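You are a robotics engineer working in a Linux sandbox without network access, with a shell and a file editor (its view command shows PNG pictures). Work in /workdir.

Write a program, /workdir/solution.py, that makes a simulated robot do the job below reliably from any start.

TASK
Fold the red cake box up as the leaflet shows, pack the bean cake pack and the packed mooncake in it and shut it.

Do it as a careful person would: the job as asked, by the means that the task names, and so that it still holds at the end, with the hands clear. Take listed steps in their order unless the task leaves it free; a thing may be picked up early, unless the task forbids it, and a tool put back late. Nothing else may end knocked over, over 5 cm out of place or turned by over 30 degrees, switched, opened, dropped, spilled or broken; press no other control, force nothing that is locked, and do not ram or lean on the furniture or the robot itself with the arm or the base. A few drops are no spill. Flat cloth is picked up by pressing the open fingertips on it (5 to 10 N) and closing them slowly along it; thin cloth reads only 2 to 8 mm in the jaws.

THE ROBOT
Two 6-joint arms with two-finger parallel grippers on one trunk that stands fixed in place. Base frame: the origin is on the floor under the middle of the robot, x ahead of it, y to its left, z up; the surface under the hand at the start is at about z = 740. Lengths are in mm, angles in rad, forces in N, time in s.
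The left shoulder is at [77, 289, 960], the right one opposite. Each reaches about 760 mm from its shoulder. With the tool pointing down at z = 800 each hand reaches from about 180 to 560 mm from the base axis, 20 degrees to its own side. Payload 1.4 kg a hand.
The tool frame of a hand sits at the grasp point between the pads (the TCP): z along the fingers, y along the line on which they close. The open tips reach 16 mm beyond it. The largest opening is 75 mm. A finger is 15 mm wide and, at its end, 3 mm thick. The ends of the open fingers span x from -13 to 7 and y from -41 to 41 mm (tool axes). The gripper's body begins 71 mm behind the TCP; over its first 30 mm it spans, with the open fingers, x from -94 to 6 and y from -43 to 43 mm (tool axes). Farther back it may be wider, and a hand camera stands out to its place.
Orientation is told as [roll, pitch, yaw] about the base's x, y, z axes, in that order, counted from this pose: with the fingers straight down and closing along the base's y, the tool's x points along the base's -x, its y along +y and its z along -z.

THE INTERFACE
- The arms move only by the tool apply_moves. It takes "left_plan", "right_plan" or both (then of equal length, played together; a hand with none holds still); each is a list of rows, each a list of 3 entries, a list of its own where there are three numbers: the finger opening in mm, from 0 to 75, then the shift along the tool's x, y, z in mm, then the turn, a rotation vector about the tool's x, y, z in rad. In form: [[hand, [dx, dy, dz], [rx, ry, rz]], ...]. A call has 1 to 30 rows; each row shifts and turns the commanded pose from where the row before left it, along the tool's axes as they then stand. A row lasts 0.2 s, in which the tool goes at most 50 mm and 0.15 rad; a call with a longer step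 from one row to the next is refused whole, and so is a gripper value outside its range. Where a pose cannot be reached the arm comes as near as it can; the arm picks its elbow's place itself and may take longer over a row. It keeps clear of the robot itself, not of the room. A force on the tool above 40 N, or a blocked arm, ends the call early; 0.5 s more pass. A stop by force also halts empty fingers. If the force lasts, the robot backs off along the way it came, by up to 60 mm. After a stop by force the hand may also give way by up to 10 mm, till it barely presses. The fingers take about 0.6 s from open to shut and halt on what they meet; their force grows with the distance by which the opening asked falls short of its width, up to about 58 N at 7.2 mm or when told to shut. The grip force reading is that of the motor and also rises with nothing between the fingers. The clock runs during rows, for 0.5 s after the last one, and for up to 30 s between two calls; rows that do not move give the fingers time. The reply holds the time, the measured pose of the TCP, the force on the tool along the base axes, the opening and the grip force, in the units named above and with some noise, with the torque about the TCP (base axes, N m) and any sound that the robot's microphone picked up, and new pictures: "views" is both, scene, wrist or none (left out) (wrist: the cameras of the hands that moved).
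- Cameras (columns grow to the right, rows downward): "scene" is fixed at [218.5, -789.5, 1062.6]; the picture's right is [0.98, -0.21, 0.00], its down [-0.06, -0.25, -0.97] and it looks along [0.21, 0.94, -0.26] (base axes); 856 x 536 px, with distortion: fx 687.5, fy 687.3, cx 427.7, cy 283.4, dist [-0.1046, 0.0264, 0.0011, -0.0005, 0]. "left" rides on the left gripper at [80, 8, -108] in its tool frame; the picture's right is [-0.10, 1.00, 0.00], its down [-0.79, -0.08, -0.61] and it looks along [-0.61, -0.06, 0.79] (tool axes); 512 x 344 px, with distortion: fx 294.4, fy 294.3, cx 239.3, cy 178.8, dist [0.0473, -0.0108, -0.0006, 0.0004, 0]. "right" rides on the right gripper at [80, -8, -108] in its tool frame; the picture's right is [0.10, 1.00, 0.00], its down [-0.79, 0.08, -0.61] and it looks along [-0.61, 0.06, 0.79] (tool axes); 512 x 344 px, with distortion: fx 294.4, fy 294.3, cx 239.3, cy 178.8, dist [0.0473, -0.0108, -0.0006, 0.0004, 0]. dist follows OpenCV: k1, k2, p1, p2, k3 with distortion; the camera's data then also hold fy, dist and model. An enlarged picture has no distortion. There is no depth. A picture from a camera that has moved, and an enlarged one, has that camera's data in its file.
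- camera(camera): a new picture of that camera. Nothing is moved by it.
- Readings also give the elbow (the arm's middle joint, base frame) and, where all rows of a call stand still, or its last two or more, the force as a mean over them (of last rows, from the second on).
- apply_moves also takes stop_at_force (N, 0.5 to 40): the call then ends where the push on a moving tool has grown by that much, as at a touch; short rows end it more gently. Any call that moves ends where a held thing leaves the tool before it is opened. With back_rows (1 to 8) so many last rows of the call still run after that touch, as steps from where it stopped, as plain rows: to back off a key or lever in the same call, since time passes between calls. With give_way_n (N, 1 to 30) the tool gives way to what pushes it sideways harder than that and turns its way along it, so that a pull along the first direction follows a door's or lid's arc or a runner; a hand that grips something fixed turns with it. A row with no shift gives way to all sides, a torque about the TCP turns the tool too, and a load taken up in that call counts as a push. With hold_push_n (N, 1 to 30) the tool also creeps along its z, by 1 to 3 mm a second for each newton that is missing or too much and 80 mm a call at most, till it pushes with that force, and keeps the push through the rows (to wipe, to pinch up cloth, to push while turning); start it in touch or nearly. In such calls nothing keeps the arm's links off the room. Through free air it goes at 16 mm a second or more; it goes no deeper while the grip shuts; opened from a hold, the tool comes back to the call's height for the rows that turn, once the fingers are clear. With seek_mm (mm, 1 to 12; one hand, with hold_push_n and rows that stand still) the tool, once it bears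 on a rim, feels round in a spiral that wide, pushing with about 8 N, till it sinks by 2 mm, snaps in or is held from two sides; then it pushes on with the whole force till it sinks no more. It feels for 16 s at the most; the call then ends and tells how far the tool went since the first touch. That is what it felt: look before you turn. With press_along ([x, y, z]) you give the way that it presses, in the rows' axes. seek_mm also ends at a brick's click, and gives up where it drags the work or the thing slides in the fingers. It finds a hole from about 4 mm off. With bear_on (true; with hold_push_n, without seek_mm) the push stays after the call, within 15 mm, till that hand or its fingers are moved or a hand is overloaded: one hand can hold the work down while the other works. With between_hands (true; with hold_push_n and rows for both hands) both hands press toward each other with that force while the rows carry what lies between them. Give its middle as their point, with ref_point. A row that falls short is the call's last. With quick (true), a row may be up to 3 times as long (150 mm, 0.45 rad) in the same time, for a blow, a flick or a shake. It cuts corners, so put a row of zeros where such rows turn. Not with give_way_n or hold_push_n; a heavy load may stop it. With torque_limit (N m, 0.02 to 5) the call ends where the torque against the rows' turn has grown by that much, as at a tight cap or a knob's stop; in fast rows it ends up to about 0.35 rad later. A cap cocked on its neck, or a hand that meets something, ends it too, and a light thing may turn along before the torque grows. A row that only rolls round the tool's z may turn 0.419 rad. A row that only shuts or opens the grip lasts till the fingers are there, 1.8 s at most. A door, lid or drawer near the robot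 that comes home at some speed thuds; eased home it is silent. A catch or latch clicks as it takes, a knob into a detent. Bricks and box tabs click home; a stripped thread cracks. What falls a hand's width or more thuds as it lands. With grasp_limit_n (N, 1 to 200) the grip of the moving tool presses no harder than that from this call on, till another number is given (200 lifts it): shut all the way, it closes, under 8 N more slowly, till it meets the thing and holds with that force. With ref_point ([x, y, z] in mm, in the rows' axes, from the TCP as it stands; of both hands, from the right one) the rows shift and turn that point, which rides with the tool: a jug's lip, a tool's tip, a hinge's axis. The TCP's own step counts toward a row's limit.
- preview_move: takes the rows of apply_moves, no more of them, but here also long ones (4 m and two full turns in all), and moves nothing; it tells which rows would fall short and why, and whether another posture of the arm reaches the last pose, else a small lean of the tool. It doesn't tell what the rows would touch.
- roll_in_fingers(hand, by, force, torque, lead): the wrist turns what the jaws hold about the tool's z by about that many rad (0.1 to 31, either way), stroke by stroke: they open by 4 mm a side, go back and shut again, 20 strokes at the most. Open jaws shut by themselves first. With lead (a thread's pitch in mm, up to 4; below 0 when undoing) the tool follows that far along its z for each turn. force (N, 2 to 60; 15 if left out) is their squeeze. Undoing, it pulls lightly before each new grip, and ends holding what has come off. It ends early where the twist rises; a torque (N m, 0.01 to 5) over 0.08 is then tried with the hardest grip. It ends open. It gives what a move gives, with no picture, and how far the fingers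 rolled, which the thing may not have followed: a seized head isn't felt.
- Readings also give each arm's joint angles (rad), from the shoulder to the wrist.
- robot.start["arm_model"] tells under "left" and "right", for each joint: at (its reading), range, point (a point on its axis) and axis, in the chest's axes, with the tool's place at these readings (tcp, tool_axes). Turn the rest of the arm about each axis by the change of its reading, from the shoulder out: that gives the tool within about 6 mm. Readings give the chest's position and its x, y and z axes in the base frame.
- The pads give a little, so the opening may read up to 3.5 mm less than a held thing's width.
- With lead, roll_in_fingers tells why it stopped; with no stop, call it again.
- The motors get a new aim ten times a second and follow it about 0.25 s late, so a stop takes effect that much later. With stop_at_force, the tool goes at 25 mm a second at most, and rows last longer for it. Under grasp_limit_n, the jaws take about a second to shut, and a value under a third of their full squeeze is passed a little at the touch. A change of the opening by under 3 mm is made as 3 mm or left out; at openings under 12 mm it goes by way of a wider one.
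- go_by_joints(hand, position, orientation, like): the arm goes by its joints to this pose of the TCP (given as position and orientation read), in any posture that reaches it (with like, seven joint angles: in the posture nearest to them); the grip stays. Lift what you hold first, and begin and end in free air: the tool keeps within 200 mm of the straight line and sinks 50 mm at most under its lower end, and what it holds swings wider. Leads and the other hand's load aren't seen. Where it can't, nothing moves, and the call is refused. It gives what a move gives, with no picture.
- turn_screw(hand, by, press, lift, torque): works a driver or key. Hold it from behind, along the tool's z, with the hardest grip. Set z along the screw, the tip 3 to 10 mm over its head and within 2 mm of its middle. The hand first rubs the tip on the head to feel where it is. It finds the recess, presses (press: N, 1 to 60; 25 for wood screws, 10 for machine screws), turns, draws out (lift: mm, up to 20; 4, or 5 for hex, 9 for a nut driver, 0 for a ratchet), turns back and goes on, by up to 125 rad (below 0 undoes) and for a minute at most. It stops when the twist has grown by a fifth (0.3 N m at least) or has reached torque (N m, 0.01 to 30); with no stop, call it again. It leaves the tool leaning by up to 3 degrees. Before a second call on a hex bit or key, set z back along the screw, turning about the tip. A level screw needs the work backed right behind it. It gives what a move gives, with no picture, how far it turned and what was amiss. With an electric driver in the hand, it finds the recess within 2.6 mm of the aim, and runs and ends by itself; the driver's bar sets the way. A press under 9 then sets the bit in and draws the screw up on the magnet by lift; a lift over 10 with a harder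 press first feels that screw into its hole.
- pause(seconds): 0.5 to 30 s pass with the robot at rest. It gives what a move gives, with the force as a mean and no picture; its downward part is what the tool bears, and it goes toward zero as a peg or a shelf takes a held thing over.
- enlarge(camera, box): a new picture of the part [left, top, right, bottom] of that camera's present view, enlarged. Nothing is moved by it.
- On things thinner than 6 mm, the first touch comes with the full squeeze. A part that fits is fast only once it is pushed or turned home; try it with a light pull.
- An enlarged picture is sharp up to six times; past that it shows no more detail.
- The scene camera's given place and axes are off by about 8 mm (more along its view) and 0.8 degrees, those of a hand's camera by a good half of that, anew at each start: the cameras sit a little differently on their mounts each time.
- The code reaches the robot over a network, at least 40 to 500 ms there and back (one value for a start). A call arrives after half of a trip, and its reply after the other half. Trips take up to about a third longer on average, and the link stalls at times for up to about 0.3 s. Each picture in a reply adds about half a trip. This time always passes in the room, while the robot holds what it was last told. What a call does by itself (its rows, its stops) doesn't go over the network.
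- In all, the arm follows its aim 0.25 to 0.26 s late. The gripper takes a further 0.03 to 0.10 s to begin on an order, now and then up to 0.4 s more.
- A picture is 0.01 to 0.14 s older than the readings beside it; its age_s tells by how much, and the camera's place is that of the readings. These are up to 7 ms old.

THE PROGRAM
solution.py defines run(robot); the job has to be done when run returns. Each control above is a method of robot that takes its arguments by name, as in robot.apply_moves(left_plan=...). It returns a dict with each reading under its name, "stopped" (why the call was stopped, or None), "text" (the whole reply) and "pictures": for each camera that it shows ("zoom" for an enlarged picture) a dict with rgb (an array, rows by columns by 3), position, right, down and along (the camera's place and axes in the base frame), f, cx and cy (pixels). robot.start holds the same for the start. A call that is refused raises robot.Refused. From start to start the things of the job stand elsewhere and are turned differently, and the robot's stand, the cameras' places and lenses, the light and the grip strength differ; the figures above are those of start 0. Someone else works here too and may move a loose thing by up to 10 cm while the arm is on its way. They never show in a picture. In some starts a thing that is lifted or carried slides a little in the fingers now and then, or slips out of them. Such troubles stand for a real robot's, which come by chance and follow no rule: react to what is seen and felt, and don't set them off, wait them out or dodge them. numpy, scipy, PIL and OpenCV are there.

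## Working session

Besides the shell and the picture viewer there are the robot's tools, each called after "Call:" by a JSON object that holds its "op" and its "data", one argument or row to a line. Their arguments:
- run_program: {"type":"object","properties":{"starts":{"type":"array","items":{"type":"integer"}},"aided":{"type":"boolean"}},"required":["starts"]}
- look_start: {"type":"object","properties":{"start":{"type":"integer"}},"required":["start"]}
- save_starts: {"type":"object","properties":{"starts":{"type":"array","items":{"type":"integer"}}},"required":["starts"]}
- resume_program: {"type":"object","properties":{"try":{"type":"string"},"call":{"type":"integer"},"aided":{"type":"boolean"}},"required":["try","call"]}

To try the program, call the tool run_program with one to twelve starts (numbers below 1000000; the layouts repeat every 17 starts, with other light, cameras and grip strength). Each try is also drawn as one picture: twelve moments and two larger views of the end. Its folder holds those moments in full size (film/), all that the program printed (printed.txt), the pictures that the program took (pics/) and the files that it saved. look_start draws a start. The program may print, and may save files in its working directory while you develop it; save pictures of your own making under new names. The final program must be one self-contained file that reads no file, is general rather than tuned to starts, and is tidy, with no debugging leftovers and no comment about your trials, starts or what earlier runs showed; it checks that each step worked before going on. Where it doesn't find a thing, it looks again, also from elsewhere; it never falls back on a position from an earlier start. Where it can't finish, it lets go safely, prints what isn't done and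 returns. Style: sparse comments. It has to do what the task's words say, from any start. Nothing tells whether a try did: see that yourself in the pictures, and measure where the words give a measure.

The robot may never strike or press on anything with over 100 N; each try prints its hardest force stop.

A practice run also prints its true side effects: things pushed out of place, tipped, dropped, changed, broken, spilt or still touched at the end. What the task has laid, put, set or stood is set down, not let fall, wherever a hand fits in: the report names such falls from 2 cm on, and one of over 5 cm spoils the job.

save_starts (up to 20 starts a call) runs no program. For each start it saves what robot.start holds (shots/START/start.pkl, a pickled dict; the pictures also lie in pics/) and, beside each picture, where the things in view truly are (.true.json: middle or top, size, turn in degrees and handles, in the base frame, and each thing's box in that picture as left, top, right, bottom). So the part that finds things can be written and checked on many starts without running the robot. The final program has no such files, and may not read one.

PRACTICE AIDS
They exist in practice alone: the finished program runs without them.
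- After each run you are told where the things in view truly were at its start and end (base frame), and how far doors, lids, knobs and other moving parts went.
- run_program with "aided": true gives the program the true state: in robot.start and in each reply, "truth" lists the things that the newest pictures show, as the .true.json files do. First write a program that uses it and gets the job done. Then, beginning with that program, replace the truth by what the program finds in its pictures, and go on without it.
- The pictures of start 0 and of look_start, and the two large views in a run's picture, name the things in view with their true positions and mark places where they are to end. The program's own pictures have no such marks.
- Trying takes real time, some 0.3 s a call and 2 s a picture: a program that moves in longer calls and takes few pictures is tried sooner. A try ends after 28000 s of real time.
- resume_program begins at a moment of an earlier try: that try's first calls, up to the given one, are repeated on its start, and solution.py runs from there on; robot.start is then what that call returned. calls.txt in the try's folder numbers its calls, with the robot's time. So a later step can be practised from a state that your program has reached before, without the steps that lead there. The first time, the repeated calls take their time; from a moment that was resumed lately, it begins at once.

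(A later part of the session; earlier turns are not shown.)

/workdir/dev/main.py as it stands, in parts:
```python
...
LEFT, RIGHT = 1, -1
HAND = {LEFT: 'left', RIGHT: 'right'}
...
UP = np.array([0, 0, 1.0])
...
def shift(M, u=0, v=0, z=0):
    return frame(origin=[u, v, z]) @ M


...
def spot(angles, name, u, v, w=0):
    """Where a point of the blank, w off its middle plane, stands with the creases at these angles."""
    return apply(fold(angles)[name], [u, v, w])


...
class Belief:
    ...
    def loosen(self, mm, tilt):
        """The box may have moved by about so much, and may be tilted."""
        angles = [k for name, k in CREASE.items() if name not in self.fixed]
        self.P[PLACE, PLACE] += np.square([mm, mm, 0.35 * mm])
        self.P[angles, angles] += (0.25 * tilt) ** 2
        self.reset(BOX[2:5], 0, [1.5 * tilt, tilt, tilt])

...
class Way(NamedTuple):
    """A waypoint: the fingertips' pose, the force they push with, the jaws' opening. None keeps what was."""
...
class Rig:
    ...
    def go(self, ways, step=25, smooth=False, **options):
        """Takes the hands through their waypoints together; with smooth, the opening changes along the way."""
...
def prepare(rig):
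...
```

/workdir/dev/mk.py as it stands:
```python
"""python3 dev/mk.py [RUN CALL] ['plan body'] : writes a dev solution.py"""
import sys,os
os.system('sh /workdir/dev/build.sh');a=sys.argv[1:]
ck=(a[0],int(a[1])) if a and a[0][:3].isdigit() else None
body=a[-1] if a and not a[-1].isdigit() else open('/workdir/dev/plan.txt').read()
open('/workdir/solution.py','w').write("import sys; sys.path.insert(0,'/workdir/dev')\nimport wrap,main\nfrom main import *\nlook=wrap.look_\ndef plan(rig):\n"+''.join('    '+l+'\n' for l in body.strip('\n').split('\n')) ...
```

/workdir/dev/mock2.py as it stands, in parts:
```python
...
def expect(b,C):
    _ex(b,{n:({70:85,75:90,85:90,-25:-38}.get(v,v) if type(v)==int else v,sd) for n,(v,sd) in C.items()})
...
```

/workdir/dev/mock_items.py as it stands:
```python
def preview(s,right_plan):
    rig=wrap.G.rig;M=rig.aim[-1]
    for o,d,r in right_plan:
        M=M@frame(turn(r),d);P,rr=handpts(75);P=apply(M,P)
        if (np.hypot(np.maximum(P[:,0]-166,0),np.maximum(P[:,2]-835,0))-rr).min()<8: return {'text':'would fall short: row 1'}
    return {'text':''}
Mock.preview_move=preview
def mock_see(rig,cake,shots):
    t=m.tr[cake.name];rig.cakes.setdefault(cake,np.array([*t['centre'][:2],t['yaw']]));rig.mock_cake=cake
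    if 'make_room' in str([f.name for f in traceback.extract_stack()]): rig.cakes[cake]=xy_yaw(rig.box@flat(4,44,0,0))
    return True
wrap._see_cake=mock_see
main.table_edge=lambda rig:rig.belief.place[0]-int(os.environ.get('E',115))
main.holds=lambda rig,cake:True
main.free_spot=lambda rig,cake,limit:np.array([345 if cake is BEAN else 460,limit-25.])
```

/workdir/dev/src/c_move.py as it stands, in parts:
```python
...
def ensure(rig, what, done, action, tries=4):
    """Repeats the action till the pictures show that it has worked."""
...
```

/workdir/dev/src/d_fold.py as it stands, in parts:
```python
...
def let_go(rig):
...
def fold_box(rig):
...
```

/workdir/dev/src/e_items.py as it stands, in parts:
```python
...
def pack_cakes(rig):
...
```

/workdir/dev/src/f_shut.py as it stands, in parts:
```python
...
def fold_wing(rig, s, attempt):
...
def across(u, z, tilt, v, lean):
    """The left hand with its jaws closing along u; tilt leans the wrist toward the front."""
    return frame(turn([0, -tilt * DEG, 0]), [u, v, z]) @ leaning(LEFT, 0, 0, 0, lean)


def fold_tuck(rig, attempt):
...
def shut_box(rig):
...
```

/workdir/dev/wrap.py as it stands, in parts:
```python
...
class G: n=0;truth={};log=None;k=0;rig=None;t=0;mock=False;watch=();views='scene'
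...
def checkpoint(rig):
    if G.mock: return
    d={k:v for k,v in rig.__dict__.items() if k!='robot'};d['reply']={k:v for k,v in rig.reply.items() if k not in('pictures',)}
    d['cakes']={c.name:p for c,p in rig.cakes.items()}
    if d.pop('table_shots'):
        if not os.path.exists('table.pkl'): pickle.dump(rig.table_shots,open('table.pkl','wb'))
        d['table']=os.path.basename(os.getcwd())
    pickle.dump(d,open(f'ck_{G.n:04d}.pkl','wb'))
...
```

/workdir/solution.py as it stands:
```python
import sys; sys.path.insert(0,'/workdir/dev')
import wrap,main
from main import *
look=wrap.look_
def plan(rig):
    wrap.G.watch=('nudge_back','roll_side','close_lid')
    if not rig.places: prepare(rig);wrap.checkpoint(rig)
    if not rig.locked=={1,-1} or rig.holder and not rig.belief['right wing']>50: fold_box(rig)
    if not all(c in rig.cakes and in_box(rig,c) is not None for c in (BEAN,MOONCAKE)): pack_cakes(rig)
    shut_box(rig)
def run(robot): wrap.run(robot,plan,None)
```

```bash
cd /workdir; cat dev/mock2.py; python3 dev/mk.py; timeout 550 env C=1 python3 dev/mock2.py 3 10 2>&1 | tail -60
```

```text
"""python3 dev/mock2.py START... : kinematic dry run of solution.py (new code)"""
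import sys,os,pickle,json,glob,runpy,traceback; sys.path.insert(0,'/workdir/dev')
os.system('sh /workdir/dev/build.sh')
import kin,boxm,wrap,main
from main import *
src=open('/workdir/dev/mock.py').read();ns={'np':np};exec(src[src.index('def handpts'):src.index('WARN={}')],ns);handpts,parts=ns['handpts'],ns['parts']
OLD={n:wrap.short(n).replace('win','wing').replace('inn','in') for n in CREASES}
def where():
    F=[f for f in traceback.extract_stack() if f.filename.endswith('main.py') and f.name not in('<lambda>','ensure','held','go','work','send','advance','grip','press_on')]
    return ' '.join(f'{f.name}:{f.lineno}' for f in F[-2 if F[-1].name in('look','lift_edge','shove','let_go') else -1:])
def warn(k,v,big=False):
    k=(where(),k);WARN[k]=(max if big else min)(WARN.get(k,v),v)
class Mock:
    class Refused(Exception): pass
    def __init__(s,n):
        s.start=pickle.load(open(f'/workdir/shots/{n}/start.pkl','rb'));s.K={h:kin.Kin(s.start,HAND[h]) for h in HAND};s.tr={};s.t=0
        for f in glob.glob(f'/workdir/shots/{n}/pics/*.true.json'): s.tr.update({t['name']:t for t in json.load(open(f))['things']})
    def apply_moves(s,left_plan=None,right_plan=None,**kw):
        rig=wrap.G.rig;L=dict(s.start,stopped=None,heard='click' if 'lock_side' in where() else None);s.t+=.5+.2*len(left_plan or right_plan);L['time']=s.t
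        cmd=dict(rig.aim);q={h:rig.state[h][0] for h in HAND};op=dict(rig.opening)
        for i in range(len(left_plan or right_plan)):
            for h,p in ((1,left_plan),(-1,right_plan)):
                if p: cmd[h]=cmd[h]@frame(turn(p[i][2]),p[i][1]);op[h]=p[i][0];assert 0<=op[h]<=75
                P,r=handpts(op[h]);P=apply(cmd[h],P);d=(np.hypot(np.maximum(P[:,0]-166,0),np.maximum(P[:,2]-835,0))-r).min()
                if d<int(os.environ.get("B",15)) and p: warn(HAND[h][0]+' body',round(d))
                q[h]=s.K[h].ik(cmd[h],q[h],12 if i==0 else 4)[0]
            a,b=[parts(s.K[h],q[h],op[h]) for h in HAND]
            d,m,n=min((np.linalg.norm(a[m][0][:,None]-b[n][0],axis=2).min()-a[m][1]-b[n][1],m,n) for m in a for n in b)
            if d<int(os.environ.get('D',30)): warn(m+'-'+n,round(d))
        for h,n in HAND.items():
            qq=rig.state[h][0];M=rig.belief.arms[h].tool(qq);j=np.zeros(7);j[JOINTS]=qq
            L.update({n+'_position':M[:3,3],n+'_orientation':kin.R2rpy(M[:3,:3]),n+'_joint angles':j,n+'_opening':max(op[h],getattr(rig,'mock_gap',2) if h==-1 else 2),n+'_force':np.zeros(3),n+'_wrist_torque':np.zeros(3)})
        return L
_adv=Rig.advance
def advance(rig,s,state,goal,force):
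    r=_adv(rig,s,state,goal,force);M=rig.belief.arms[s].tool(r[0])@TIP;d=np.linalg.norm(turn_of(M[:3,:3].T@goal[:3,:3]))/DEG;e=np.linalg.norm(M[:3,3]-goal[:3,3])
    if d>int(os.environ.get('L',6)): warn(HAND[s][0]+' lean',round(d),1)
    if e>3: warn(HAND[s][0]+' miss',round(e),1)
    if os.environ.get('C') and not force.any():
        for (a,n),d in boxm.clear(m.K[s],r[0],rig.opening[s],rig.box,{OLD[c]:rig.belief[c] for c in CREASES}).items():
            if d<(0 if a in('tip','fing') else 6) and (n!='table' or a not in('tip','fing')): warn(f'{HAND[s][0]} {a}-{n}',round(d))
    return r
Rig.advance=advance;Rig.anchor=lambda r,s:None;Rig.shoot=lambda r,hands=HAND:[];Belief.see_fingertips=lambda b,s:None;wrap.G.mock=True;main.ARM_MEAN[:]=0
def see(b,shots,search=None,otherwise=None):
    b.P[78:,78:]=np.eye(len(CREASES));return True
Belief.see=see
def find(b,shots): t=m.tr['red cake box'];b.x[BOX[[0,1,5]]]=*t['centre'][:2],t['yaw']+90;return True
Belief.find_blank=find
_ex=Belief.expect
def expect(b,C):
    _ex(b,{n:({70:85,75:90,85:90,-25:-38}.get(v,v) if type(v)==int else v,sd) for n,(v,sd) in C.items()})
Belief.expect=expect
if os.path.exists('/workdir/dev/mock_items.py'): exec(open('/workdir/dev/mock_items.py').read())
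os.makedirs('/tmp/mock',exist_ok=True);os.chdir('/tmp/mock')
for n in sys.argv[1:]:
    WARN={};m=Mock(int(n));print('== start',n,m.tr['red cake box']['centre'])
    try: runpy.run_path('/workdir/solution.py')['run'](m)
    except Exception as e: print('FAIL',[f'{f.name}:{f.lineno}' for f in traceback.extract_tb(e.__traceback__)[3:]],repr(e))
    W={}
    for (w,k),v in WARN.items(): W.setdefault(w,[]).append(f'{k} {v}')
    for w,L in W.items(): print('!!',w,'|',', '.join(L))
!! bend_front:1034 | r tip-front -1, l fing-lwing -1, l tip-lid -1, l tip-lwing -1, l fing-lid -1, l fing-lbe -1, l body-lbe 2, l body-lwing 5
!! raise_front:1065 | r tip-base -1
!! raise_front:1067 | l tip-front -1, l fing-front -1
!! raise_front:1071 | r tip-base -1, body-body 21
!! raise_back:1094 | l fing-lwing -1, l fing-lid -1, l body-lwing -1
!! raise_back:1098 | l lean 6
!! attempt:1141 | l tip-front -1, l fing-front -1, r tip-front -1, r fing-front -1, r fing-rtop -1, r fing-rin -1, r fing-rfe -1, r fing-rout -1, r tip-rfe -1
!! fold_ear:1162 | r fing-rin -1, r tip-rfe -1, r fing-rfe -1, l fing-lin -1, l tip-lfe -1, l fing-lfe -1
!! fold_ear:1165 | body-cam 30
!! swing_side_up:1231 | r tip-rin -1, r fing-rin 0, l tip-lin -1, l fing-lin 0
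!! nudge_back:1181 | r tip-rwing -1, r fing-rwing -1
!! nudge_back:1182 | r tip-rwing 0, r fing-rwing -1
!! lock_side:1288 | body-j5 17
!! lock_side:1294 | r tip-rfe -1, r fing-rfe -1, l tip-lfe -1, l fing-lfe -1
!! hold_box:1125 let_go:1111 | l tip-front -1, l fing-front -1
!! flatten_wing:1203 | l tip-lwing -1
!! fold_ear:1166 | l j5-lwing -3
!! fold_box:1373 let_go:1111 | r tip-front -1, r fing-front -1
!! fold_tuck:1696 let_go:1111 | r tip-front -1, r fing-front -1
!! fold_tuck:1703 | l lean 9
!! fold_tuck:1706 | l lean 8
!! curl_tuck:1745 | l tip-tuck -1
!! crease_tuck:1752 | l fing-tuck -1, l tip-tuck -1
!! press_lid:1761 | l body-tuck -1, l j6-tuck 6, l fing-tuck -1
== start 10 [391.0, 180.0, 741.0]
calls 302 t 709.7999999999997 real 56
!! survey:897 | l lean 8, r lean 8
!! drag_blank:949 shove:942 | l tip-lout -1, r tip-rout -1, l tip-front -1, r tip-rin -1, l tip-lbe -1, l fing-lbe -1, r tip-rbe -1, r fing-rbe -1
!! calibrate:913 | r lean 12
!! bend_wing:990 | r tip-lid -1
!! bend_wing:991 lift_edge:982 | fing-body 23
!! bend_back:1011 | r tip-base -1
!! bend_front:1031 | r tip-front -1, l fing-lwing -1, l fing-lbe -1, l fing-lid -1, l body-lbe 2, l body-lwing 5
!! bend_front:1032 | l tip-lid -1, l fing-lid -1, l fing-lwing -1, l tip-lwing -1
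!! bend_front:1034 | r tip-front -1, l fing-lwing -1, l tip-lid -1, l tip-lwing -1, l fing-lid -1, l fing-lbe -1, l body-lbe 2, l body-lwing 5
!! raise_front:1065 | r tip-base -1
!! raise_front:1067 | l tip-front -1, l fing-front -1
!! raise_front:1071 | r tip-base -1, body-body 26
!! raise_back:1094 | l fing-lwing -1, l fing-lid -1, l body-lwing -1
!! raise_back:1098 | l lean 6
!! attempt:1141 | l tip-front -1, l fing-front -1, r tip-front -1, r fing-front -1, r fing-rtop -1, r fing-rin -1, r fing-rfe -1, r fing-rout -1, r tip-rfe -1
!! fold_ear:1162 | r fing-rin -1, r tip-rfe -1, r fing-rfe -1, l fing-lin -1, l tip-lfe -1, l fing-lfe -1
!! fold_ear:1163 | body-cam 28
!! fold_ear:1165 | body-cam 26
!! swing_side_up:1231 | r tip-rin -1, r fing-rin 0, l tip-lin -1, l fing-lin 0
!! nudge_back:1181 | r tip-rwing -1, r fing-rwing -1
!! nudge_back:1182 | r tip-rwing 0, r fing-rwing -1
!! lock_side:1288 | body-j5 17, j5-j5 20
!! lock_side:1293 | body-j5 30
!! lock_side:1294 | r tip-rfe -1, r fing-rfe -1, body-j5 29, l tip-lfe -1, l fing-lfe -1
!! hold_box:1125 let_go:1111 | l tip-front -1, l fing-front -1
!! flatten_wing:1203 | l tip-lwing -1
!! fold_ear:1166 | l j5-lwing -3
!! fold_box:1373 let_go:1111 | r tip-front -1, r fing-front -1
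!! fold_tuck:1696 let_go:1111 | r tip-front -1, r fing-front -1
!! fold_tuck:1703 | l lean 9
!! fold_tuck:1706 | l lean 8
!! curl_tuck:1745 | l tip-tuck -1
!! crease_tuck:1752 | l fing-tuck -1, l tip-tuck -1
!! press_lid:1761 | l body-tuck -1, l j6-tuck 6, l fing-tuck -1
```

```bash
cd /workdir; python3 dev/mk.py 'rig.belief.x[BOX[[0,1,5]]]=400,60,0
rig.locked={1,-1}
rig.belief.fix({"front":90,"back":89.5,**{f"{h} {p}":a for h in HAND.values() for p,a in zip(("outer","top","inner","front ear","back ear"),(90,92,87,90,90))}})
rig.belief.expect({"lid":(50.,1),"tuck":(45.,1),"left wing":(90,1),"right wing":(90,1)})
look(rig)
reopen_lid(rig,0)
print(rig.belief["lid"],rig.belief["tuck"])
shut_box(rig)'; timeout 550 env C=1 B=30 python3 dev/mock2.py 3 2>&1 | tail -60; grep -n "def reopen_lid" dev/main.py
```

```text
== start 3 [412.0, 86.0, 741.0]
20.0 40.0
calls 21 t 57.7 real 6
!! curl_tuck:1745 | l tip-tuck -1
!! crease_tuck:1752 | l fing-tuck -1, l tip-tuck -1
!! press_lid:1761 | l body-tuck -1, l j6-tuck 6, l fing-tuck -1
1775:def reopen_lid(rig, attempt):
```

```bash
cd /workdir; cat > dev/plan_provoke.txt <<'E'
import os
wrap.G.watch=('nudge_back','curl_tuck','press_lid','reopen_lid')
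prepare(rig);wrap.checkpoint(rig)
fold_box(rig)
pack_cakes(rig)
if os.getcwd().endswith(('49','52','mock')):
    for s in (RIGHT,LEFT): ensure(rig,'wing',lambda: rig.belief[HAND[s]+' wing']>85,lambda n: fold_wing(rig,s,n))
    ensure(rig,'tuck',lambda: rig.belief['tuck']>35,lambda n: fold_tuck(rig,n))
    let_go(rig)
    def at(lid,f=0,c=5,up=0): return Way(shift(across(*spot({'back':89,'lid':lid},'lid',222,0,-c)[::2],0,20,12),z=up),-f*UP,0)
    rig.go({LEFT:[Way(ABOVE_LID,opening=0),at(0,0,25,110),at(0,0,25)]})
    rig.go({LEFT:[at(a,a/30) for a in range(0,89,11)]+[at(90,8),at(60),at(45,0,15,20),at(45,0,15,80)]},step=10)
    rig.belief.expect({'lid':(90,5),'tuck':(90,2),'left wing':(90,2),'right wing':(90,2)});rig.belief.loosen(15,.5)
    look(rig,'lid',otherwise={'lid':(45,15),'tuck':(60,15)})
shut_box(rig)
E
python3 dev/mk.py "$(cat dev/plan_provoke.txt)"; timeout 550 env C=1 python3 dev/mock2.py 3 2>&1 | tail -8; cat solution.py | head -12; nproc
```

```text
!! lock_side:1294 | r tip-rfe -1, r fing-rfe -1, l tip-lfe -1, l fing-lfe -1
!! hold_box:1125 let_go:1111 | l tip-front -1, l fing-front -1
!! flatten_wing:1203 | l tip-lwing -1
!! fold_ear:1166 | l j5-lwing -3
!! fold_box:1373 let_go:1111 | r tip-front -1, r fing-front -1
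!! fold_tuck:1696 let_go:1111 | r tip-front -1, r fing-front -1
!! fold_tuck:1703 | l lean 9
!! fold_tuck:1706 | l lean 8
import sys; sys.path.insert(0,'/workdir/dev')
import wrap,main
from main import *
look=wrap.look_
def plan(rig):
    import os
    wrap.G.watch=('nudge_back','curl_tuck','press_lid','reopen_lid')
    prepare(rig);wrap.checkpoint(rig)
    fold_box(rig)
    pack_cakes(rig)
    if os.getcwd().endswith(('49','52','mock')):
        for s in (RIGHT,LEFT): ensure(rig,'wing',lambda: rig.belief[HAND[s]+' wing']>85,lambda n: fold_wing(rig,s,n))
2
```

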